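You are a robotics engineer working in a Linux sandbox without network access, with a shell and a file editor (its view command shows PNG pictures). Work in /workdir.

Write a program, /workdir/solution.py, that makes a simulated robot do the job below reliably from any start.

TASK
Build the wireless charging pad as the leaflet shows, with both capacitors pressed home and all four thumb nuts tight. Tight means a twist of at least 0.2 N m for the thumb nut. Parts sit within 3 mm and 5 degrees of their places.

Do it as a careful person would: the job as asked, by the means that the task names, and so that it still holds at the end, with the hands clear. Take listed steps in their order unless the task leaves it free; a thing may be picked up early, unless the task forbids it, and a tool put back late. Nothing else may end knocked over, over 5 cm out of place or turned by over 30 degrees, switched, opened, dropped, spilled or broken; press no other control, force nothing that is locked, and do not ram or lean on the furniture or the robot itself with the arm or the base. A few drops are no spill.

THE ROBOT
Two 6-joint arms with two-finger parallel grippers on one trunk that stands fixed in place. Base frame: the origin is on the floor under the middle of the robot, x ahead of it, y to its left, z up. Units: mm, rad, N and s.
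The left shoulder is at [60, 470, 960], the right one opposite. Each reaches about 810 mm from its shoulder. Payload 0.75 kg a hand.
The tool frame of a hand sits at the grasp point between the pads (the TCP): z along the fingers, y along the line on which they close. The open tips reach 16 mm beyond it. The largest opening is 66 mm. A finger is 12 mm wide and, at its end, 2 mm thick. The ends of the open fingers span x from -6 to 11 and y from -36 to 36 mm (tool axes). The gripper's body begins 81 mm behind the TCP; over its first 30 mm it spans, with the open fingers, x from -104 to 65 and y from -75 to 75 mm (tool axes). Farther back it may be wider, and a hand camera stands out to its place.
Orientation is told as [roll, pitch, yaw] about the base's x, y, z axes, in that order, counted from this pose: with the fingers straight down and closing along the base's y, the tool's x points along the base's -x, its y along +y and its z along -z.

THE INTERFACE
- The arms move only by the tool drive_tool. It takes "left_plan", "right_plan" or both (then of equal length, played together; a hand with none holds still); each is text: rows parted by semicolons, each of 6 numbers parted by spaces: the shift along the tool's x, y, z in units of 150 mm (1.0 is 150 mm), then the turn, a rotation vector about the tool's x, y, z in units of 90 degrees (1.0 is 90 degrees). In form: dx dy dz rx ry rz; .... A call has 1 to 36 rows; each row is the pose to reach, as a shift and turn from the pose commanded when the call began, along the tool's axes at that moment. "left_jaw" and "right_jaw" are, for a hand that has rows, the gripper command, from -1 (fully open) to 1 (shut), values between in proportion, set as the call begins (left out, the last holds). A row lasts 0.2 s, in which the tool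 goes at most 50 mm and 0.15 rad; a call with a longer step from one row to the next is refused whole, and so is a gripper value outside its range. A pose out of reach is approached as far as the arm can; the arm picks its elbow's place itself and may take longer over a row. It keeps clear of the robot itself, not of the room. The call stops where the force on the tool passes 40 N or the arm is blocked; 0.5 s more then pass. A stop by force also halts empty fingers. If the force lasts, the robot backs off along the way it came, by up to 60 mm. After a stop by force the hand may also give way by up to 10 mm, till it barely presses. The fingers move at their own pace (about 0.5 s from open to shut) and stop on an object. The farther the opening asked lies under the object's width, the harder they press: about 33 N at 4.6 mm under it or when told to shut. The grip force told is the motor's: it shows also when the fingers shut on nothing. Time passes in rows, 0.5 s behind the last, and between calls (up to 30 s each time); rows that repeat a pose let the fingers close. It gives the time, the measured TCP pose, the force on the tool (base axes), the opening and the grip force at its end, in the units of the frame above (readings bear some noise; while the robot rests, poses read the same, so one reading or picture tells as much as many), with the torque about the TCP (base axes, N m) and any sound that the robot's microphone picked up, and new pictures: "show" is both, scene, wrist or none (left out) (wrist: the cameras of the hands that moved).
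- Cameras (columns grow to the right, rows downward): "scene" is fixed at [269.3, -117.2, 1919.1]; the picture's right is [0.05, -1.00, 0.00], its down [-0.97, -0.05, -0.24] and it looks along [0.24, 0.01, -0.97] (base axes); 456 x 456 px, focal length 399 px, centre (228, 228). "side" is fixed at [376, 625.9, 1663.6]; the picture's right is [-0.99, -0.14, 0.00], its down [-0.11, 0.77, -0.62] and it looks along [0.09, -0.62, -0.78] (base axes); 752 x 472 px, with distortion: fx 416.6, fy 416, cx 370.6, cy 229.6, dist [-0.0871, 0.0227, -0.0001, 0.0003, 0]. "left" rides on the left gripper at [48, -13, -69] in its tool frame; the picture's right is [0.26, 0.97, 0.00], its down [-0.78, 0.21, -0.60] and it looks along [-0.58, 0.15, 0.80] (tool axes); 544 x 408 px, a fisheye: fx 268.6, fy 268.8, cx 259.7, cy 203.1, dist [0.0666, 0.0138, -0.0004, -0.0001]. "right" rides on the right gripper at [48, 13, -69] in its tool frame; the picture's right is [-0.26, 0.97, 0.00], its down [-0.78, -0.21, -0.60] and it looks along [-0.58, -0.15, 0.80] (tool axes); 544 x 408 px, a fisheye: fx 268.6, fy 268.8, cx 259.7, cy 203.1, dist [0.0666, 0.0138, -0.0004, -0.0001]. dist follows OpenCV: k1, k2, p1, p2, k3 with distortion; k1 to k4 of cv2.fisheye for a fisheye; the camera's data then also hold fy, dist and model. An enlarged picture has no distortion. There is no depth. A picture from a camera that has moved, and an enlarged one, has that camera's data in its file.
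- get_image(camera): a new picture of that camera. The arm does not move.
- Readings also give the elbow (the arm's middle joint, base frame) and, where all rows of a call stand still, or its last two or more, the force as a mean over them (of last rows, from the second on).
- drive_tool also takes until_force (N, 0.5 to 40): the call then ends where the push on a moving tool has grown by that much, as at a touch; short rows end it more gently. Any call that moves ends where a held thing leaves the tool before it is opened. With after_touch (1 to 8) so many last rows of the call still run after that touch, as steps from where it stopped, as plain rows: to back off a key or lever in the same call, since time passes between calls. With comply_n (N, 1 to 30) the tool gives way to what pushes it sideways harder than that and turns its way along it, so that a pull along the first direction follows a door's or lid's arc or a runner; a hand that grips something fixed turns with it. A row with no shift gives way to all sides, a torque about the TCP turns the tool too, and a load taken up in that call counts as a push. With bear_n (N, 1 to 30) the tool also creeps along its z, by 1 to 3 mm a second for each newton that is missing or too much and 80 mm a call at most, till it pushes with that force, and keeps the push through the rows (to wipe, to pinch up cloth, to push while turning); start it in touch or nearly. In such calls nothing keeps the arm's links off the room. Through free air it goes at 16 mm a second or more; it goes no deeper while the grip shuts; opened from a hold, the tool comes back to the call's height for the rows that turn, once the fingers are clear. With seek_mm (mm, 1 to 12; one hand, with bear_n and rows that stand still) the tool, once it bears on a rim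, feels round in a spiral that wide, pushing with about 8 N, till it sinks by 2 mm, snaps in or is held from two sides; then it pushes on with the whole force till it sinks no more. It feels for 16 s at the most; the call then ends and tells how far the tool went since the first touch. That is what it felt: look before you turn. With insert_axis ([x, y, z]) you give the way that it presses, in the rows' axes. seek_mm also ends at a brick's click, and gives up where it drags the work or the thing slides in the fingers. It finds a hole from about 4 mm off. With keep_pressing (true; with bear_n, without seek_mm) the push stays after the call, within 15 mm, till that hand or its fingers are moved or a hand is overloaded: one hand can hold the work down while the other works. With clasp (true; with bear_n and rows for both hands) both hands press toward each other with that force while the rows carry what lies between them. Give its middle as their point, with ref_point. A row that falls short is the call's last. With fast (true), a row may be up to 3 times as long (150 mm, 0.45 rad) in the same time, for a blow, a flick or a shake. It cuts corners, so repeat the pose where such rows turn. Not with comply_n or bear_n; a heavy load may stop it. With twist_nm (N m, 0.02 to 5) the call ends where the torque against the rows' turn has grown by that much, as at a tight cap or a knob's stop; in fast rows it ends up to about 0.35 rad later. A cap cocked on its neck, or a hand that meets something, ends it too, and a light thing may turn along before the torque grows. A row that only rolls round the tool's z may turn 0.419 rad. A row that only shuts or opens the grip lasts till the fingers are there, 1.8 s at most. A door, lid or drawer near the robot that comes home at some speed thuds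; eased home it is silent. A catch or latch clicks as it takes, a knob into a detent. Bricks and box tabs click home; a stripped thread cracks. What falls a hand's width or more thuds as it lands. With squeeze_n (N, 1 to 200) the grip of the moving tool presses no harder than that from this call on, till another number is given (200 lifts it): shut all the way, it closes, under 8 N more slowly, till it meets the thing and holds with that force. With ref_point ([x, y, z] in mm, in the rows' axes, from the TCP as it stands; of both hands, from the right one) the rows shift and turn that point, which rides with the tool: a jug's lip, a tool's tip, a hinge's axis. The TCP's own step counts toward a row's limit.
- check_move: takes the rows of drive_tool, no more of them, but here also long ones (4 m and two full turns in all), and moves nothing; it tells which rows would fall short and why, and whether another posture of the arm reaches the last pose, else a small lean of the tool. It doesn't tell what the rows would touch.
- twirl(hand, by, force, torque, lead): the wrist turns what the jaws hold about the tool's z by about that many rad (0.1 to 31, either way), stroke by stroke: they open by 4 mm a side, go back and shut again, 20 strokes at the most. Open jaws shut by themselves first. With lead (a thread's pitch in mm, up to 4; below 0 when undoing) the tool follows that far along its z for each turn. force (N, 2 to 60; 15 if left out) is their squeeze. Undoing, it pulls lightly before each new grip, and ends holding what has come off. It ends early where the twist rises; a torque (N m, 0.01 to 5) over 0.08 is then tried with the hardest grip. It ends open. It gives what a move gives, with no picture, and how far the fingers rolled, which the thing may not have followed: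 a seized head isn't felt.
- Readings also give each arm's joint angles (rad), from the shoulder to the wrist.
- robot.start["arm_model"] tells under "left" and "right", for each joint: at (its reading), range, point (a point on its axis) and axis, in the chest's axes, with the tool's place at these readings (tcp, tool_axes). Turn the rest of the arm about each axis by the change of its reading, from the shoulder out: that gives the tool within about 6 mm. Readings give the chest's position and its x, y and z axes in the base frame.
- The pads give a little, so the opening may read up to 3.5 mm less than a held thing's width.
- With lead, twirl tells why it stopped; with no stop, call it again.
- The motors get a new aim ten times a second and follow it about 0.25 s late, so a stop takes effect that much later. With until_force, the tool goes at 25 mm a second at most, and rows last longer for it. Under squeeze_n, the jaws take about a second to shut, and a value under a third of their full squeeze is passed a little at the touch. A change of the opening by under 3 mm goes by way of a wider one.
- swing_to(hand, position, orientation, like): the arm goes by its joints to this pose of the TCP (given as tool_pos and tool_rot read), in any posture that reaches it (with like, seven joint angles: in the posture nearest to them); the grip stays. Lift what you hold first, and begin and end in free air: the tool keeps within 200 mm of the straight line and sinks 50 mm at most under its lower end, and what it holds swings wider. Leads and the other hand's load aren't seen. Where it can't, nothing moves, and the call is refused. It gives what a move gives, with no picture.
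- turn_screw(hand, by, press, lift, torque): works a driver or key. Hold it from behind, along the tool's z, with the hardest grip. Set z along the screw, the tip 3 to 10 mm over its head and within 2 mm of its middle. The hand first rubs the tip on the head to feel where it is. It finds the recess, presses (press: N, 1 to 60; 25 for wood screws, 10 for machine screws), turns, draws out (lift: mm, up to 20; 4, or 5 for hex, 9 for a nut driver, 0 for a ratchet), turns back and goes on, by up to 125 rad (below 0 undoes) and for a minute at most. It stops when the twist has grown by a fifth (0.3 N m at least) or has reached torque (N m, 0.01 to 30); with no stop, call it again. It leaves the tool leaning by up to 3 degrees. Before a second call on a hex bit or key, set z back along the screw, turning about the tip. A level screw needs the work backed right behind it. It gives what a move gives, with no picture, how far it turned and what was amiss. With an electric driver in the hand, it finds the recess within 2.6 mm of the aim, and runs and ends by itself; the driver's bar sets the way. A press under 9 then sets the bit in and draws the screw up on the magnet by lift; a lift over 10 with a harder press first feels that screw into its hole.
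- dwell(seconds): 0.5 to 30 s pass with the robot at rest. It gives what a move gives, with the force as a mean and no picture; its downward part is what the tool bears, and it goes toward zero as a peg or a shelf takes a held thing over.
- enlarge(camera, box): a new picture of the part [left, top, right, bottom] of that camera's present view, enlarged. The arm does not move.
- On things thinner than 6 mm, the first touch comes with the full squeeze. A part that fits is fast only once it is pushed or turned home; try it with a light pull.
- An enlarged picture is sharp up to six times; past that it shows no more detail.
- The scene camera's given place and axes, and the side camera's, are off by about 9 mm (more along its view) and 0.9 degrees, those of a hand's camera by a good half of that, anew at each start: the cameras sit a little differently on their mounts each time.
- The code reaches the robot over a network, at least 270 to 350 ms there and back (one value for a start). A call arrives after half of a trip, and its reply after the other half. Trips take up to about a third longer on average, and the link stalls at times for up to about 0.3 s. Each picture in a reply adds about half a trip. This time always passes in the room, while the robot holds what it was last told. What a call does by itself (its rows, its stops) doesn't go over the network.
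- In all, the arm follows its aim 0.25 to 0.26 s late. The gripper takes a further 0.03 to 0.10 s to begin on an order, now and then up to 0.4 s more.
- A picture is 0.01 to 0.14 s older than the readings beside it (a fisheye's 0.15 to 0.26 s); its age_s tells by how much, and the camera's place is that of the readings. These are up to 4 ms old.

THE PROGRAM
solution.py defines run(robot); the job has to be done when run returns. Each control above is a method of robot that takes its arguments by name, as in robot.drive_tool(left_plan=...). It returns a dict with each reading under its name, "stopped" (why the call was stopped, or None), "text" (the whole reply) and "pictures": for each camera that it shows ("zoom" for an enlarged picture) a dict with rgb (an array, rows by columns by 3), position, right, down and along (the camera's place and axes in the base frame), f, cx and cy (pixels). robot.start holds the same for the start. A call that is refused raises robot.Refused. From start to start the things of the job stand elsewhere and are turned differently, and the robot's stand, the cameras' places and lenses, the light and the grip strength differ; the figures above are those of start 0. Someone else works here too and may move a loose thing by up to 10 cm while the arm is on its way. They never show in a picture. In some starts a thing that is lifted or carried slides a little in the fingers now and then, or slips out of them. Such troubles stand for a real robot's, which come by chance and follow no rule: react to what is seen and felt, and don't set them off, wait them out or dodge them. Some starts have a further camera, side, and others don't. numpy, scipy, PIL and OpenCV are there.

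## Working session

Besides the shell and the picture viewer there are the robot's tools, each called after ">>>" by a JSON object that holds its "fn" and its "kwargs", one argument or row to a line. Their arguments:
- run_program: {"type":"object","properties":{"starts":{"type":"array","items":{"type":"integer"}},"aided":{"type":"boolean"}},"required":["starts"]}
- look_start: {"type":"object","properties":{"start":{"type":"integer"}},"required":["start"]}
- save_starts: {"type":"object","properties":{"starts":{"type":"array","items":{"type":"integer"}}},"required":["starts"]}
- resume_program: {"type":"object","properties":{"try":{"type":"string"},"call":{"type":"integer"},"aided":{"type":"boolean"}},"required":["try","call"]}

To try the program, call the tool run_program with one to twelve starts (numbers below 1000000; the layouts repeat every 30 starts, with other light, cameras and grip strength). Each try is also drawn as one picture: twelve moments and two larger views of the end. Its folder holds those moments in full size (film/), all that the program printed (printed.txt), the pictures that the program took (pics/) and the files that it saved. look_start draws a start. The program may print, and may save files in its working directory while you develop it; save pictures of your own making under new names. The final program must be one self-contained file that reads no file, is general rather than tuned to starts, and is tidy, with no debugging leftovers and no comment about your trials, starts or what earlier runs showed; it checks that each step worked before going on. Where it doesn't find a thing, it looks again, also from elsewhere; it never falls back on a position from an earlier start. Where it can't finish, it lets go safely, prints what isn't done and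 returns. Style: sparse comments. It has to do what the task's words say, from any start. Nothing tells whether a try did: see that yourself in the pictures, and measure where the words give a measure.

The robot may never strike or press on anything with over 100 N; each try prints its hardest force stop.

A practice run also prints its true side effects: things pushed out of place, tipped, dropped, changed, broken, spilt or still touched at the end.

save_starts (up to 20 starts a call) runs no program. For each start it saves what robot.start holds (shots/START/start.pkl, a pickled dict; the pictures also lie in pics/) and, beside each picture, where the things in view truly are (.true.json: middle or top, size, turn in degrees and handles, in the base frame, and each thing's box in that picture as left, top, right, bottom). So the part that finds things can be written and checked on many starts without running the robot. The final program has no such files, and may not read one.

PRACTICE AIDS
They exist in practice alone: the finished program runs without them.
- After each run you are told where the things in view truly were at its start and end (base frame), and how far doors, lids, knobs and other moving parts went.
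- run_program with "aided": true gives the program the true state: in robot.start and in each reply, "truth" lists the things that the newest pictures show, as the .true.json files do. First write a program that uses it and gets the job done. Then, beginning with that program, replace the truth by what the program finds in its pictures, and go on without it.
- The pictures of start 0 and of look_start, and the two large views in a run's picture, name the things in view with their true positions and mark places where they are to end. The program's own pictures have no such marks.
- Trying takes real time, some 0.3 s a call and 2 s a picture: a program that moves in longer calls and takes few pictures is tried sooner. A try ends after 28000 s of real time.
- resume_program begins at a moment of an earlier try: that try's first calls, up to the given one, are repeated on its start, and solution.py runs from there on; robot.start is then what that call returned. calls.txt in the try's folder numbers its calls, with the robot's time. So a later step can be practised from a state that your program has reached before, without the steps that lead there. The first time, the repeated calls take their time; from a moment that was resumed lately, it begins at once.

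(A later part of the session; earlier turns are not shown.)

```bash
cd /workdir && cat src/35_relief.py src/40_find.py src/50_plan.py
```

```text
# ---------------------------------------------------------------- heights

def round_kernel(radius):
    return np.uint8(np.hypot(*np.meshgrid(*[steps_to(radius, 1)] * 2)) <= radius + .3)


class Relief:
    """The height of everything on the bench, on a grid of 1 mm."""

    def __init__(self, centre):
        self.centre, self.origin = np.round(centre[:2]), np.array([150, np.round(centre[1]) - 720])
        self.height = np.full((int(centre[0]) + 250, 1440), BENCH - 100, np.float32)
        self.grown = {}

    def plus(self, shapes):
        relief = copy.copy(self)
        relief.height, relief.grown = self.height.copy(), {}
        for shape, T in shapes:
            for (_, rings), (normals, offsets) in zip(shape.solids, shape.planes):
                cells = self.cells(apply(T, rings).reshape(-1, 3))
                (i0, j0), (i1, j1) = np.min(cells, 1), np.max(cells, 1) + 1
                x, y = np.arange(i0, i1)[:, None] + self.origin[0] - T[0, 3], np.arange(j0, j1) + self.origin[1] - T[1, 3]
                top, bottom = np.inf, -np.inf
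                for (a, b, c), offset in zip(normals @ T[:3, :3].T, offsets):
                    z = (offset + .3 * np.hypot(a, b) - a * x - b * y) / (c if abs(c) > 1e-4 else 1e-4) + T[2, 3]
                    top, bottom = (np.minimum(top, z), bottom) if c > -1e-4 else (top, np.maximum(bottom, z))
                window = relief.height[i0:i1, j0:j1]
                window[:] = np.where(top > np.maximum(bottom, window), top, window)
        return relief

    def cells(self, points):
        return tuple(np.clip((points[..., k] - self.origin[k] + .5).astype(np.int32), 0, self.height.shape[k] - 1) for k in (0, 1))

    def under(self, points, margin=0):
        """The greatest height within the margin of each point."""
        if margin not in self.grown:
            self.grown[margin] = cv2.dilate(self.height, round_kernel(margin)) if margin else self.height
        return self.grown[margin][self.cells(points)]

    def floor(self, points):
        """The height with all that is thin left out."""
        if 'floor' not in self.grown:
            self.grown['floor'] = np.maximum(cv2.morphologyEx(self.height, cv2.MORPH_OPEN, np.ones((27, 27))), BENCH)
        return self.grown['floor'][self.cells(points)]

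    def room(self, points):
        """How far the surface stays level round each point."""
        if 'room' not in self.grown:
            level = (cv2.morphologyEx(self.height, cv2.MORPH_GRADIENT, np.ones((3, 3))) < .3) & (self.height > BENCH - 1)
            self.grown['room'] = cv2.distanceTransform(np.uint8(level), cv2.DIST_L2, 5)
        return self.grown['room'][self.cells(points)]

    def clearance(self, poses, cloud, margin):
        """For each pose of a cloud of points: how far it could sink."""
        out = np.zeros(len(poses))
        for k in range(0, len(poses), 400):
            some = np.float32(poses[k:k + 400])
            points = np.float32(cloud) @ some[:, :3, :3].transpose(0, 2, 1) + some[:, None, :3, 3]
            out[k:k + 400] = (points[..., 2] - self.under(points, margin)).min(1)
        return out


# ---------------------------------------------------------------- finding the base, and learning each arm's errors from it

def level_grid(centre, half, z, step):
    half = np.broadcast_to(half, 2)
    x, y = np.meshgrid(centre[0] + steps_to(half[0], step), centre[1] + steps_to(half[1], step))
    return np.dstack([x, y, np.full(x.shape, z)])


def find_base(view, centre, spread, yaws):
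    """Looks for the pattern of black brackets round the given place."""
    step, half = 2., 70
    points = level_grid(centre, spread + half * step, BENCH + PLATE + 3, step)
    colours, seen = view.colours(points)
    grey = colours.mean(2) + 10
    dark = (np.clip((.85 - grey / cv2.morphologyEx(grey, cv2.MORPH_CLOSE, np.ones((11, 11)))) / .3, 0, 1) * seen).astype(np.float32)
    dark = (cv2.GaussianBlur(dark, (0, 0), 1.2) - cv2.GaussianBlur(dark, (0, 0), 5)) * seen
    found = []
    for scale, yaw in itertools.product((.92, .96, 1, 1.04, 1.08), yaws):
        pattern = np.zeros((2 * half + 1,) * 2, np.uint8)
        for look, rings in BASE.solids:
            if look == 'black':
                corners = (rings[0] @ rot_z(yaw).T)[:, :2] * scale / step + half
                cv2.fillConvexPoly(pattern, np.round(corners * 8).astype(np.int32), 255, cv2.LINE_AA, 3)
        _, score, _, (i, j) = cv2.minMaxLoc(cv2.matchTemplate(dark, np.float32(pattern / pattern.sum()), cv2.TM_CCORR))
        hub = view.eye + (points[j + half, i + half] - view.eye) / scale
        found.append((score, pose(hub - UP * 3, rot_z(yaw))))
    found.sort(key=lambda v: -v[0])
    guesses = []
    for _, T in found[:60]:
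        if len(guesses) < 2 or all(abs(wrap(yaw_of(T) - yaw_of(other))) > .4 for other in guesses):
            guesses.append(T)
    fits = [Fit([view], BASE, T, belief(40, 40, 40, .3, .3, .3), 10.) for T in guesses[:7]]
    best = max(fits, key=lambda fit: fit.support)
    return best if best.support > .6 and best.count > 250 else None


def find_fingers(arm, pictures):
    """Where the open fingers truly are, in the tool's frame as the camera's told place has it."""
    shape, views = fingers(66.), [View(picture, arm.told_mount) for picture in pictures]
    guesses = [pose(d) for d in grid(steps_to(16, 1.6), steps_to(12, 1.5), steps_to(16, 4))]
    scores = sum(Outline(view, shape, np.eye(4), 100).scores(guesses, 3.) for view in views[:2])
    return Fit(views, shape, np.eye(4), belief(6, 6, 6, .006, .006, .006), 7., guesses[scores.argmax()])


def calibrate(arms, sightings, places):
    """Fits joint offsets, shoulders and camera mounts to sightings of shapes that stand level. Returns their places."""
    n = 15 * len(arms)
    spreads = np.r_[np.tile(np.r_[[.05] * 6, 3, 3, 2, np.ones(6)], len(arms)), 3, .006, .006, np.tile([50, 50, .2], len(places))]
    doubts = {arm: np.linalg.cholesky(np.linalg.inv(arm.fingers.weight) + np.diag([.2, .2, .2, .002, .002, .002]) ** 2) for arm in arms}

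    def settings(x):
        trunk = nudged(pose((450, 0, BENCH)), np.r_[0, 0, x[n:n + 3], 0]) @ pose((-450, 0, -BENCH))
        values = {arm: (v[:6], shifted(trunk, v[6:9]), inv(nudged(arm.fingers.pose, doubts[arm] @ v[9:])) @ arm.told_mount)
                  for arm, v in zip(arms, x[:n].reshape(-1, 15))}
        return values, {shape: flat(*T[:2, 3] + v[:2], T[2, 3], yaw_of(T) + v[2])
                        for (shape, T), v in zip(places.items(), x[n + 3:].reshape(-1, 3))}

    seen = []
    for arm, view, shape, fit in sightings:
        doubt = np.linalg.inv(fit.weight) + np.diag([.25, .25, .25, .001, .001, .001]) ** 2 * (1 if shape is BASE else 4)
        seen.append((arm, view.joints, view.camera, shape, fit.pose, np.linalg.inv(np.linalg.cholesky(doubt))))

    def residuals(x):
        values, where = settings(x)
        out = []
        for arm, q, camera, shape, T, weight in seen:
            offset, root, mount = values[arm]
            miss = weight @ difference(camera @ inv(root @ fk(arm.side, q + offset) @ mount) @ where[shape], T)
            out.append(miss / (1 + miss @ miss / 60) ** .25)
        return np.r_[np.concatenate(out), x / spreads]

    values, where = settings(least_squares(residuals, np.zeros(len(spreads)), x_scale=spreads, method='lm', ftol=1e-4).x)
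    for arm in arms:
        arm.offset, arm.root, arm.mount = values[arm]
    return where


def white_balance(views, base):
    """The gains that make the grey plate grey."""
    found = []
    for view in views:
        colours, seen = view.colours(apply(base, level_grid((20, 0), (100, 80), 0, 4)))
        found.append(colours[seen & (colours.min(2) > 60) & (colours.max(2) < 235)])
    cast = np.median(np.log(np.vstack(found) / np.vstack(found).mean(1, keepdims=True)), 0)
    return views[0].gain * np.exp(-cast)


# ---------------------------------------------------------------- planning grasps

NEVER = 1000.
REGRASP = 3.5
# The jaws' gap on each side of a part, the margin kept round them, and what it costs to work so tightly.
TIGHTNESS = [(9., 4, 0.), (5., 2, .4), (2.5, 1, 1.3)]


def skin(x, y, z, spacing):
    """Points on the surface of a box."""
    points = grid(span(*x, spacing), span(*y, spacing), span(*z, spacing))
    return points[(np.isin(points[:, 0], x) | np.isin(points[:, 1], y) | (np.isin(points[:, 2], z) & (z[0] < z[1])))]


def finger_points(levels, spacing):
    """Points round one finger at some levels along it; y counts from its pad."""
    z = (-75, -55, -45, -25, 16)
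    bounds = [np.interp(levels, z, v) for v in ((-22, -28, -28, -16, -1.5), (28, 36, 36, 17, 9), (4, 4, 4, 2, 0), (30, 31, 31, 20, 2))]
    return np.vstack([skin((x0, x1), (y0, y1), (h, h), spacing) for h, x0, x1, y0, y1 in zip(levels, *bounds)])


TIP = finger_points([16, 13.5, 11, 8, 4, 0, -4, -8], 3.5)
KNUCKLE = finger_points(span(-75, -13, 7), 7.)
PALM = np.vstack([skin((-37, 32), (-77, 77), (-110, -73), 12.), skin((26, 65), (-26, 26), (-95, -67), 12.),
                  skin((-116, -66), (-28, 28), (-135, -88), 12.)])


def both_sides(points, opening):
    return np.vstack([(points + (0, opening / 2, 0)) * (1, side, 1) for side in (-1, 1)])


def hand_points(opening):
    return np.vstack([both_sides(np.vstack([TIP, KNUCKLE]), opening), PALM])


def strain(arm, tools):
    """How awkward it is for the arm to work in each pose."""
    q = arm.joints_for(tools)
    lean, cant = np.arccos(np.clip(-tools[..., 2, 2], -1, 1)), np.abs(tools[..., 2, 1])
    cost = 3 * np.maximum(1.9 - 2 * q[..., 2], 0) ** 2 + (lean / .7) ** 2 + (cant / .2) ** 2 + .05 * q[..., 5] ** 2 + .3 * q[..., 3] ** 2
    can = ((q[..., 2] > .45) & (q[..., 2] < 2.42) & (np.abs(q[..., 3]) < 1.6) & (q[..., 4] > .45) & (q[..., 4] < 2.05)
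           & (np.abs(q[..., 5]) < 2.8) & (lean < .9) & (cant < .5))
    return np.where(can, cost, NEVER)


def crowding(relief, tools, widths):
    """For the hand in each pose, round a thing of that width: the cost of the room it has, and the gap its jaws may have."""
    cost, gaps = np.full(len(tools), NEVER), np.zeros(len(tools))
    clear = relief.clearance(tools, PALM, 8) > 4
    for width in np.unique(widths):
        for gap_, margin, price in TIGHTNESS:
            opening = min(width + 2 * gap_, 66)
            some = np.flatnonzero(clear & (widths == width) & (cost == NEVER) & (20 * np.abs(tools[:, 2, 1]) < gap_ - 1))
            sweep = np.vstack([both_sides(TIP[TIP[:, 1] < 1], w) for w in span(width, opening, 8)[:-1]] + [both_sides(TIP, opening)])
            some = some[relief.clearance(tools[some], sweep, margin) > .6]
            some = some[relief.clearance(tools[some], both_sides(KNUCKLE, opening), 4) > 2]
            cost[some], gaps[some] = price, gap_
    return cost, gaps


class Ways:
    """For each of some places of a part, each arm and each grasp: the best way to hold it there, and its cost."""

    def __init__(self, arms, relief, kind, places, grasps=None, widths=None):
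        grasps, widths = (kind.grasps, kind.widths) if grasps is None else (grasps, widths)
        self.arms, self.grasps, self.widths = arms, grasps, widths
        self.places = np.array(places).reshape(-1, 1, 4, 4) @ kind.turns
        shape = (len(places), len(arms), len(grasps))
        self.cost, self.turn, self.gap = np.full(shape, NEVER), np.zeros(shape, int), np.zeros(shape)
        where = np.argwhere(np.einsum('ptk,gk->ptg', self.places[:, :, 2, :3], grasps[:, :3, 2]) < -.6)
        tools = self.places[where[:, 0], where[:, 1]] @ grasps[where[:, 2]]
        strains = np.array([strain(arm, tools) for arm in arms]).reshape(len(arms), -1)
        some = strains.min(0) < NEVER
        where, strains = where[some], strains[:, some]
        room, gaps = crowding(relief, tools[some], widths[where[:, 2]])
        for k, total in enumerate(np.minimum(strains + room, NEVER)):
            order = np.argsort(-total)
            at = where[order, 0], k, where[order, 2]
            self.cost[at], self.turn[at], self.gap[at] = total[order], where[order, 1], gaps[order]

    def shun(self, tools):
        """Makes the ways dearer that are like those of some failed tries."""
        own = self.places[np.arange(len(self.places))[:, None, None], self.turn] @ self.grasps
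        for tool in tools:
            self.cost += 1.5 * (np.abs(own - tool) < (.2, .2, .2, 20)).all((-1, -2))
        return self

    def hold(self, place, arm, grasp):
        at = place, arm, grasp
        T = self.places[place, self.turn[at]]
        return Hold(self.arms[arm], T, T @ self.grasps[grasp], self.widths[grasp], self.gap[at])

    def best(self, arm, grasp):
        return self.hold(self.cost[:, arm, grasp].argmin(), arm, grasp)


class Hold:
    """A part's pose with the tool's pose on it."""

    def __init__(self, arm, part, tool, width, gap_):
        self.arm, self.part, self.tool, self.width = arm, part, tool, width
        self.opening = min(width + 2 * gap_, 66.)


def parking_places(relief, fixed, kind, costs, count):
    """Level, free places to set a part down on, with what each costs. Each function in costs picks so many spots."""
    points = level_grid(relief.centre, (240, 520), 0., 6.).reshape(-1, 3)
    points[:, 2] = relief.under(points)
    room = relief.room(points)
    some = (room > 13) & (np.abs(fixed.under(points) - points[:, 2]) < .1) & (fixed.under(points - (22, 0, 0)) > BENCH - 1)
    points, tight = points[some], np.clip(1.5 - room[some] / 26, 0, 1)
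    places, prices = [], []
    for cost in costs:
        price = cost(points) + tight
        for _ in range(count):
            spot = points[price.argmin()]
            if price.min() >= NEVER:
                break
            price[np.linalg.norm(points - spot, axis=1) < 30] = NEVER
            for up in kind.rests[:3] if kind in (BAR, CAPACITOR) else kind.rests[:1]:
                yaws = [0] if kind.round else np.arange(0, 180 if kind is BAR or (up[2] and kind is not COIL) else 360, 15) * DEG
                places += [flat(*spot, yaw) @ kind.lying(up) for yaw in yaws]
                prices += [1. * (kind is CAPACITOR and up[1] == 0)] * len(yaws)
    places, body = np.array(places).reshape(-1, 4, 4), kind.shape.points[::3]
    points = body @ places[:, :3, :3].transpose(0, 2, 1) + places[:, None, :3, 3]
    foot = points[..., 2].min(1, initial=NEVER)[:, None]
    free = ((relief.under(points, 6) < foot + .5) & (relief.under(points) > foot - .5)).all(1)
    return places[free], np.array(prices)[free]


def stretch(arm, points, easy=520.):
    return (np.maximum(np.linalg.norm(points[:, :2] - SHOULDER[arm.side][:2], axis=1) - easy, 0) / 110) ** 2


def plan_routes(kind, picks, seats, stops, prices):
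    """The cost of bringing each part to each seat, by way of up to three stops, and the first carry of each route."""
    grasp_cost = np.tile(kind.costs, len(seats.arms))
    goal = seats.cost.reshape(len(seats.cost), -1).T
    onward, first_stop = goal, np.full(goal.shape, -1)
    if stops is not None and len(prices):
        there = stops.cost.reshape(len(prices), -1)
        for _ in range(3):
            from_stop = (there[:, :, None] + (grasp_cost[:, None] + onward)).min(1) + REGRASP + prices[:, None]
            via = there[:, :, None] + from_stop[:, None]
            onward, first_stop = np.minimum(goal, via.min(0)), np.where(via.min(0) < goal, via.argmin(0), -1)
    totals = np.array([(pick.cost.min(0).ravel() + grasp_cost)[:, None] + onward for pick in picks])

    def carry(part, seat):
        way = totals[part, :, seat].argmin()
        stop, by = first_stop[way, seat], np.unravel_index(way, seats.cost.shape[1:])
        return picks[part].best(*by), (seats.hold(seat, *by) if stop < 0 else stops.hold(stop, *by)), stop < 0

    return np.minimum(totals.min(1), NEVER), carry
```

```bash
cd /workdir && cat src/55_bench.py src/60_job.py
```

```text
# ---------------------------------------------------------------- what is where

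class Bench:
    def __init__(self):
        self.base, self.fixtures, self.parts, self.misses = None, {}, [], []
        self.lost = self.just_found = False

    def move_base(self, T):
        self.base = T
        for part in self.parts:
            if part.seat is not None:
                part.pose = T @ part.seat

    def loose(self, kind=None):
        return [part for part in self.parts if part.seat is None and kind in (None, part.kind)]

    def free_seats(self, kind):
        taken = [part.seat for part in self.parts if part.kind is kind and part.seat is not None]
        return [seat for seat in kind.seats if all(gap(seat, other) > 10 for other in taken)]

    def complete(self, kind):
        return not self.free_seats(kind) and (kind is not NUT or all(part.tight for part in self.parts if part.kind is NUT))

    def shapes(self, *without):
        """All that is known, as (shape, pose), but for the given parts or shapes."""
        known = [(shape, T) for shape, T in [*self.fixtures.items(), (BASE, self.base)] if shape not in without and T is not None]
        return known + [(part.kind.shape, part.pose) for part in self.parts if part not in without]

    def assembly(self, view):
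        """The base with what stands firm on it as one shape, and the view with all else in it."""
        firm = [part for part in self.parts if part.seat is not None and part.kind not in (BAR, NUT)]
        solids = [s for part in firm for s in placed(part.seat, part.kind.shape.solids) if s[0] != 'tint']
        view = view.among((HANDLE if shape is COVER.shape else shape, T) for shape, T in self.shapes(BASE, *firm))
        view.veiled = any(part.kind is COVER and gap(part.pose, self.base) < 120 for part in self.parts)
        return Shape(BASE.solids + solids) if solids else BASE, view

    def relief(self, *without):
        return Relief(self.fixtures[TABLE][:3, 3]).plus(self.shapes(*without))

    def surfaces(self):
        """The relief of what parts may be set down on."""
        return self.relief(BACKDROP, STAND, *[part for part in self.parts if part.seat is None or part.kind is not COVER])

    def lane_to(self, goal):
        """The shapes that the base's plate sweeps on its way to the goal."""
        plate = Shape([block('plate', (-90, 138), (-90, 90), (0, 1))], 100.)
        return [(plate, nudged(self.base, t * difference(goal, self.base))) for t in np.linspace(0, 1, 12)]

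    def work_place(self):
        """Where both arms best reach the base: at the front of the lane between the trays."""
        table = self.fixtures[TABLE]
        yaw = yaw_of(inv(table) @ self.base)
        corners = apply(flat(0, 0, 0, yaw), PLATE_CORNERS)
        rims = [apply(inv(table) @ self.fixtures[tray], tray.corners)[:, 1] for tray in TRAYS]
        low, high = rims[1].max() - corners[:, 1].min(), rims[0].min() - corners[:, 1].max()
        (near, y, _), margin = apply(inv(table), (WORK_X, 0, BENCH)), min(14., (high - low) / 2)
        flush = FRONT_EDGE - np.sort(corners[:, 0])[:2].mean()
        x = max(near, np.clip(near + FAR_X - WORK_X, *(flush - np.array(OVERHANGS))))
        return table @ flat(x, min(max(y, low + margin), high - margin), PLATE, yaw)

    def on_base(self):
        """The loose parts that lie on the base, that nearest to a free seat first."""
        parts = [part for part in self.loose() if (np.abs(apply(inv(self.base), part.pose[:3, 3])[:2] - (24, 0)) < (118, 94)).all()]
        return sorted(parts, key=lambda part: gap(part.pose, self.base @ self.nearest_seat(part)))

    def nearest_seat(self, part):
        return min(self.free_seats(part.kind), key=lambda seat: gap(self.base @ seat, part.pose))

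    def next_carry(self, arms, kind):
        """The next part to take, how to hold it where it is and where it goes, and the seat if it goes to one."""
        parts, seats, first = self.loose(kind), self.free_seats(kind), self.on_base()[:1]
        picks, relief = [self.ways_to_take(arms, part) for part in parts], self.relief(*first)
        goals = Ways(arms, relief, kind, [self.base @ seat for seat in seats]).shun(self.misses)
        if kind is CAPACITOR:
            # Held by its ends it can tip between the pads, and latch askew; the camera shows that only from above.
            goals.cost += (kind.widths > 30) * np.where(kind.grasps[:, 2, 2] < -.9, 2., 10.)
        costs, carry = plan_routes(kind, picks, goals, None, None)
        if costs[linear_sum_assignment(costs)].max() > 2 * REGRASP:
            spots = [lambda p: sum(stretch(arm, p) for arm in arms)]
            if kind in (BAR, CAPACITOR):
                spots += [lambda p, arm=arm: stretch(arm, p, 380.) + np.abs(p[:, 1] - self.base[1, 3]) / 300 for arm in arms]
            places, prices = parking_places(relief, self.surfaces(), kind, spots, 4)
            costs, carry = plan_routes(kind, picks, goals, Ways(arms, relief, kind, places), prices)
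        part, seat = min(zip(*linear_sum_assignment(costs)), key=lambda pair: (parts[pair[0]] not in first, costs[pair]))
        log('routes', kind.name, costs[linear_sum_assignment(costs)])
        if costs[part, seat] >= NEVER:
            return parts[part], None, None, None
        take, leave, seated = carry(part, seat)
        return parts[part], take, leave, seats[seat] if seated else None

    def ways_to_take(self, arms, part):
        """The jaws may also close on a light part askew, and turn it as they do."""
        skews = np.array([0, -8, 8, -16, 16] if part.kind in (BAR, CAPACITOR) else [0])
        ways = Ways(arms, self.relief(part), part.kind, [nudged(part.pose, np.r_[0, 0, 0, 0, 0, a * DEG]) for a in skews])
        ways.cost += np.where((ways.gap < 4) & (skews[:, None, None] != 0), NEVER, np.abs(skews[:, None, None]) * .22)
        return ways.shun(part.misses)

    def carry_aside(self, arms, part, keep_free=()):
        """How to take a part and set it down on a free spot nearby."""
        pick, relief = self.ways_to_take(arms, part), self.relief().plus(keep_free)
        spots = [lambda p, arm=arm: stretch(arm, p) + np.linalg.norm(p - part.pose[:3, 3], axis=1) / 250 for arm in arms]
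        places, prices = parking_places(relief, self.surfaces(), part.kind, spots, 3)
        stops = Ways(arms, relief, part.kind, places)
        upset = 1 - np.abs(places[:, 2, 2])
        total = pick.cost.min(0) + part.kind.costs + stops.cost + (prices + 3 * upset)[:, None, None]
        if total.min(initial=NEVER) >= NEVER:
            return None, None
        stop, *by = np.unravel_index(total.argmin(), total.shape)
        return pick.best(*by), stops.hold(stop, *by)

    def best_stroke(self, arms, nut):
        """The arm, and the tool's poses on the base, that turn a nut farthest at a go with the least strain."""
        relief, best = self.relief(nut), (-NEVER, None, None)
        spins = nut.seat @ np.array([flat(0, 0, 0, -2 * PI * k / STEPS_A_TURN) for k in range(STEPS_A_TURN)])
        for lean in steps_to(42, 3) * DEG:
            grasp = pinches(ALONG_Y, NUT_WIDTH, (4.5 - 3 * abs(lean),), [lean], [(0, 0, 2)])[0][0]
            tools = self.base @ spins @ grasp
            room = crowding(relief, tools, np.full(len(tools), NUT_WIDTH + 4))[0]
            for arm in arms:
                costs = np.tile(strain(arm, tools) + room, 2)
                for first, count in itertools.product(range(len(tools)), range(10, 42)):
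                    merit = 4 * np.log(count) - costs[first:first + count].max() - 3 * abs(lean)
                    if merit > best[0]:
                        best = merit, arm, np.roll(spins @ grasp, -first, 0)[:count]
        if best[0] < -NEVER / 2:
            raise Trouble('a thumb nut is out of reach')
        return best[1:]

    def in_the_way(self, lane, margin):
        relief = Relief(self.fixtures[TABLE][:3, 3]).plus(lane)
        return [part for part in self.loose() if relief.under(apply(part.pose, part.kind.shape.points), margin).max() > BENCH]


# ---------------------------------------------------------------- moving about and looking

HEADROOM, TALLEST = 18., 50.
SURVEY = [(-190, 30), (-160, 230), (-30, 230), (120, 250), (140, 440), (-10, 440), (-160, 440)]
ROUND_THE_BASE = [(0, .45, 0, 260), (-.9, 0, 0, 220), (-.5, .3, -.25, 230), (0, 0, 0, 190), (.7, .3, .25, 230), (1.3, 0, 0, 260)]


def outward(arm):
    return np.sign(SHOULDER[arm.side][1])


def bearing(arm, point):
    x, y = point[:2] - SHOULDER[arm.side][:2]
    return np.arctan2(y, x)


def looking_at(arm, point, distance, turn=0., lean=0., cant=0., high=.33):
    """A pose from which the hand's camera sees the point, so high over the picture's middle."""
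    heading = bearing(arm, point)
    for extra in np.arange(0, .7, .05):
        T = pose(R=rot_exp(rot_z(heading) @ (0, -extra, 0))) @ tool_at((0, 0, 0), heading + turn, lean, cant)
        T = shifted(T, point - apply(T @ arm.mount, unit(np.array([0, -high, 1])) * distance))
        if arm.joints_for(T)[2] > .6:
            break
    return within_reach(arm.side, T)


def view_from(arm):
    view = View(arm.picture, arm.tool @ arm.mount, [(fingers(arm.width), arm.tool)], arm.gain)
    view.arm, view.joints = arm, arm.q
    return view


def corrected(view):
    """The view as the arm's latest calibration has it."""
    arm, view = view.arm, copy.copy(view)
    tool = arm.root @ fk(arm.side, view.joints + arm.offset)
    view.camera, view.others, view.gain = tool @ arm.mount, [(view.others[0][0], tool)], np.float32(arm.gain)
    return view


def level_base(T):
    return flat(*T[:2, 3], BENCH + PLATE, yaw_of(T))


def roughly(view, shape, T, steps):
    """Of the pose nudged by each of some steps, the one that suits the view best."""
    outline, poses = Outline(view, shape, T, 120, True), [nudged(T, step) for step in steps]
    return poses[outline.scores(poses, 3.).argmax()] if len(outline) > 8 else T


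def level_steps(shift, step, turn):
    return np.insert(grid(steps_to(shift, step), steps_to(shift, step), steps_to(turn, 4) * DEG), [2, 2, 2], 0, 1)


class Scout:
    """Takes the hands over the bench, and finds out what is on it."""

    def __init__(self, robot):
        self.robot, self.bench = robot, Bench()
        self.arms = [Arm(robot, side) for side in SHOULDER]

    def fly(self, arm, goal, grip=None, **options):
        """Goes up, over everything and down."""
        side, cloud = arm.side, hand_points(66.)
        if grip:
            cloud = np.vstack([cloud, apply(grip.held, grip.part.kind.shape.points[::3])])
        poses = np.array([arm.tool] + way(side, arm.tool, goal, 34.))
        room = (cloud @ poses[:, 2, :3].T + poses[:, 2, 3]).min(0) - BENCH - TALLEST
        if self.bench.fixtures:
            room = np.minimum(room, self.bench.relief(grip and grip.part).clearance(poses, cloud, 12))
        rows = np.arange(len(poses))
        heights = (poses[:, 2, 3] + np.maximum(HEADROOM - room, 0) - 12 * np.abs(rows[:, None] - rows)).max(1)
        over = [within_reach(side, raised(T, z - T[2, 3])) for T, z in zip(poses, heights)]
        arm.follow(way(side, arm.tool, over[0], 30.) + over[1:] + way(side, over[-1], goal, 20.), **options)

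    def park(self, arm):
        if not arm.parked:
            self.fly(arm, tool_at((300, 450 * outward(arm), 1000)))
            arm.parked = True

    def visit(self, arm, goal, grip=None, **options):
        """Goes to the goal and takes a picture."""
        for other in self.arms:
            if other is not arm:
                self.park(other)
        self.fly(arm, goal, grip, look=True, **options)
        if not alike(arm.tool, goal, 20., .12):
            arm.synced = False
            raise Trouble('the %s arm did not arrive' % arm.side)
        return view_from(arm)

    def look_from(self, arm, T):
        if self.bench.fixtures:
            T = within_reach(arm.side, raised(T, max(25 - self.bench.relief().clearance([T], hand_points(66.), 15)[0], 0)))
        return self.visit(arm, T, jaw=66.)

    def survey(self, arm, centre, scatter=0.):
        views = []
        for x, y in SURVEY + np.random.normal(0, scatter, (len(SURVEY), 2)):
            point = np.array([centre[0] + x, centre[1] + y * outward(arm), BENCH + PLATE])
            views.append(self.look_from(arm, looking_at(arm, point, 310, -bearing(arm, point) - .25 * outward(arm), high=.5)))
        return views

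    def sight_base(self, arm):
        """Finds the fingers and the bare base from high up."""
        for x, y in [(490, 0), (520, 60), (520, -60), (440, 0)]:
            self.look_from(arm, looking_at(arm, np.array([x, y, BENCH]), 370, .5 * outward(arm)))
            arm.fingers = find_fingers(arm, [arm.picture, self.robot.start['pictures'][arm.side]])
            arm.mount = inv(arm.fingers.pose) @ arm.told_mount
            view = view_from(arm)
            fit = find_base(view, (x, y), 200, np.arange(0, 360, 4) * DEG)
            log('first sight', arm.side, 'fingers', arm.fingers.support, fit and fit.support)
            if fit:
                return view, fit
        raise Trouble('the base was not found')

    def get_bearings(self):
        """Learns the arms' errors from the base and the trays, and finds all the parts."""
        bench, sightings, views, base = self.bench, [], [], None
        for count, arm in enumerate(self.arms, 1):
            view, fit = self.sight_base(arm)
            sightings.append((arm, view, BASE, fit))
            base = calibrate(self.arms[:count], sightings, {BASE: level_base(fit.pose) if base is None else base})[BASE]
            for turn, lean, cant, distance in ROUND_THE_BASE:
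                view = self.look_from(arm, looking_at(arm, apply(base, (10, 0, 0)), distance, turn * outward(arm), lean, cant * outward(arm)))
                fit = find_base(view, base[:2, 3], 40, yaw_of(base) + steps_to(6, 3) * DEG)
                log('sight', fit and fit.support, fit and difference(fit.pose, base) * K)
                if fit:
                    sightings.append((arm, view, BASE, fit))
                    base = calibrate(self.arms[:count], sightings, {BASE: base})[BASE]
            own = [corrected(view).among([(BASE, base)]) for seer, view, _, _ in sightings if seer is arm]
            if len(own) < 6:
                raise Trouble('the base did not stay where it was')
            arm.gain = white_balance(own, base)
            views += self.survey(arm, apply(base, (24, 0, 0)))
        views = [corrected(view).among([(BASE, base)]) for view in views]
        fixtures = find_fixtures(views, base[:2, 3])
        for view in views:
            tray = min(TRAYS, key=lambda tray: norm(apply(fixtures[tray], tray.balls[0, :3]) - view.eye))
            fit = Fit([view.among([(TABLE, fixtures[TABLE])])], tray, fixtures[tray], belief(20, 20, 20, .1, .1, .1), 6.)
            if fit.support > .4 and fit.count > 120:
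                sightings.append((view.arm, view, tray, fit))
        fixtures.update(calibrate(self.arms, sightings, {BASE: base, **{tray: fixtures[tray] for tray in TRAYS}}))
        bench.base, bench.fixtures = fixtures.pop(BASE), {**fixtures, BACKDROP: fixtures[TABLE], STAND: np.eye(4)}
        views = [corrected(view) for view in views]
        for kind in (COIL, COVER, CAPACITOR, NUT, SPACER, BAR):
            self.detect(views, kind, fixtures[TABLE][:2, 3], (260, 600))

    def detect(self, views, kind, centre, half):
        """Adds the missing parts of a kind that the views show in an area."""
        bench = self.bench
        keep_out = Relief(bench.fixtures[TABLE][:3, 3]).plus([(BACKDROP, bench.fixtures[BACKDROP])])
        views, relief = [view.among(bench.shapes()) for view in views], bench.relief(BACKDROP, STAND, *bench.loose())
        known = [part for part in bench.parts if part.kind is kind]
        fits = find_parts(views, kind, len(kind.seats) - len(known), centre, half, relief, keep_out, known)
        log('found', kind.name, *['%.2f/%.2f %s' % (fit.support, fit.merit, where(fit.pose)) for fit in fits])
        [snap('found', fit, kind, fit.pose, []) for fit in fits]  # dev
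        found = [Part(kind, fit.pose, fit.flat) for fit in fits]
        bench.parts += found
        return found

    def search(self, kind):
        table = self.bench.fixtures[TABLE][:2, 3]
        self.detect([view for arm in self.arms for view in self.survey(arm, table, 25.)], kind, table, (260, 600))

    def look_round(self, point):
        arm = min(self.arms, key=lambda arm: norm(point - SHOULDER[arm.side]))
        return [self.look_from(arm, looking_at(arm, point, 260, turn, high=.4)) for turn in (-.8, 0, .8)]

    def find_again(self, part, views=()):
        """Looks round the place at which a part was last known, and in the seat there."""
        point = np.r_[part.pose[:2, 3], BENCH + PLATE]
        views = [*views, *self.look_round(point)] if len(views) < 3 else views
        if not self.seen_in_seat(part, views, part.kind.sure):
            self.bench.parts.remove(part)
            for found in self.detect(views, part.kind, point, 140):
                found.misses, found.fresh = part.misses, not self.seen_in_seat(found, views, .4)

    def seen_in_seat(self, part, views, least):
        """Counts the part as in the nearest free seat if the views show it there."""
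        bench, kind, seat = self.bench, part.kind, self.bench.nearest_seat(part)
        if gap(part.pose, bench.base @ seat) > 20:
            return False
        bases, views = [self.fit_base(view) for view in views], [view.among(bench.shapes(part)) for view in views]
        for view, base in zip(views, bases):
            view.camera = bench.base @ inv(base) @ view.camera
        place = bench.base @ seat
        guess = raised(kind.nearest(place, part.pose), kind.stop)
        fits = [Fit(views, kind.shape, guess, belief(2, 2, 3, .06, .06, .06), reach, doubtful=True) for reach in (3., 6.)]
        fit = max(fits, key=lambda fit: fit.support + .04 * sits(kind, fit.pose, place))
        log('inspect', kind.name, '%.2f' % fit.support, fit.count, difference(fit.pose, kind.nearest(place, fit.pose)) * K)
        snap('inspect', fit, kind, guess, views)
        if not (credible(kind, fit, views, least) and sits(kind, fit.pose, place)):
            return False
        found = inv(bench.base) @ fit.pose
        part.seat = flat(*found[:2, 3], seat[2, 3], yaw_of(found)) if kind in (COIL, COVER) else seat
        part.pose, part.height, bench.just_found = bench.base @ part.seat, found[2, 3] - seat[2, 3], False
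        return True

    def refit(self, part, views):
        """Brings a loose part's pose up to date from close by. If it isn't there, looks for it and says so."""
        kind, seeing = part.kind, [view.among(self.bench.shapes(part)) for view in views]
        prior = belief(5, 5, .3, .004, .004, .3) if part.flat else belief(3, 3, 2, .08, .08, .1)
        rough = roughly(seeing[0], kind.shape, part.pose, level_steps(9, 1.5, 0 if kind.round and part.pose[2, 2] > .9 else 12))
        fit = max((Fit(seeing, kind.shape, T, prior, 5., doubtful=True) for T in (part.pose, rough)), key=lambda fit: fit.support)
        log('refit', kind.name, '%.2f' % fit.support, fit.count, part.flat, difference(kind.nearest(fit.pose, part.pose), part.pose) * K, right_way_up(seeing, fit.pose) if kind is CAPACITOR else '')
        snap('refit', fit, kind, part.pose, seeing, flat=part.flat)
        if not credible(kind, fit, seeing, .3 if part.fresh else kind.sure):
            self.find_again(part, views)
            return False
        part.pose, part.fresh = tidy(kind, fit.pose), False
        return True

    def fit_base(self, view):
        """The base as the view shows it."""
        bench, prior = self.bench, belief(2, 2, 1, .005, .005, .02)
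        shape, view = bench.assembly(view)
        fit = Fit([view], shape, bench.base, prior, 5.)
        if fit.support < .5 and fit.count > 60:
            other = Fit([view], shape, roughly(view, shape, bench.base, level_steps(15, 1.5, 8)), prior, 5.)
            fit = other if other.support > fit.support + .1 else fit
        log('base %.2f' % fit.support, fit.count, difference(fit.pose, bench.base) * K)
        snap('base', fit, None, bench.base, [view], firm=[(p.kind.name, p.seat) for p in bench.parts if p.seat is not None])
        if fit.count > 60 and fit.support > .35:
            bench.move_base(level_base(fit.pose))
            return fit.pose
        if fit.count > 60 and fit.support < .25 and not bench.just_found:
            bench.lost = True
            raise Trouble('the base is not where it was')
        return bench.base

    def find_base_again(self):
        bench = self.bench
        arm = min(self.arms, key=lambda arm: norm(bench.base[:3, 3] - SHOULDER[arm.side]))
        shape, view = bench.assembly(self.look_from(arm, looking_at(arm, apply(bench.base, (24, 0, 0)), 350, np.random.uniform(-.8, .8))))
        starts = [roughly(view, shape, nudged(bench.base, turn), level_steps(110, 4, 0)) for turn in level_steps(0, 1, 36)]
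        fit = max((Fit([view], shape, T, belief(20, 20, 3, .02, .02, .2)) for T in starts + [bench.base]), key=lambda fit: fit.support)
        log('base again %.2f' % fit.support, fit.count, difference(fit.pose, bench.base) * K)
        if fit.support < .35:
            raise Trouble('the base was not found')
        bench.move_base(level_base(fit.pose))
        bench.lost, bench.just_found = False, True
```

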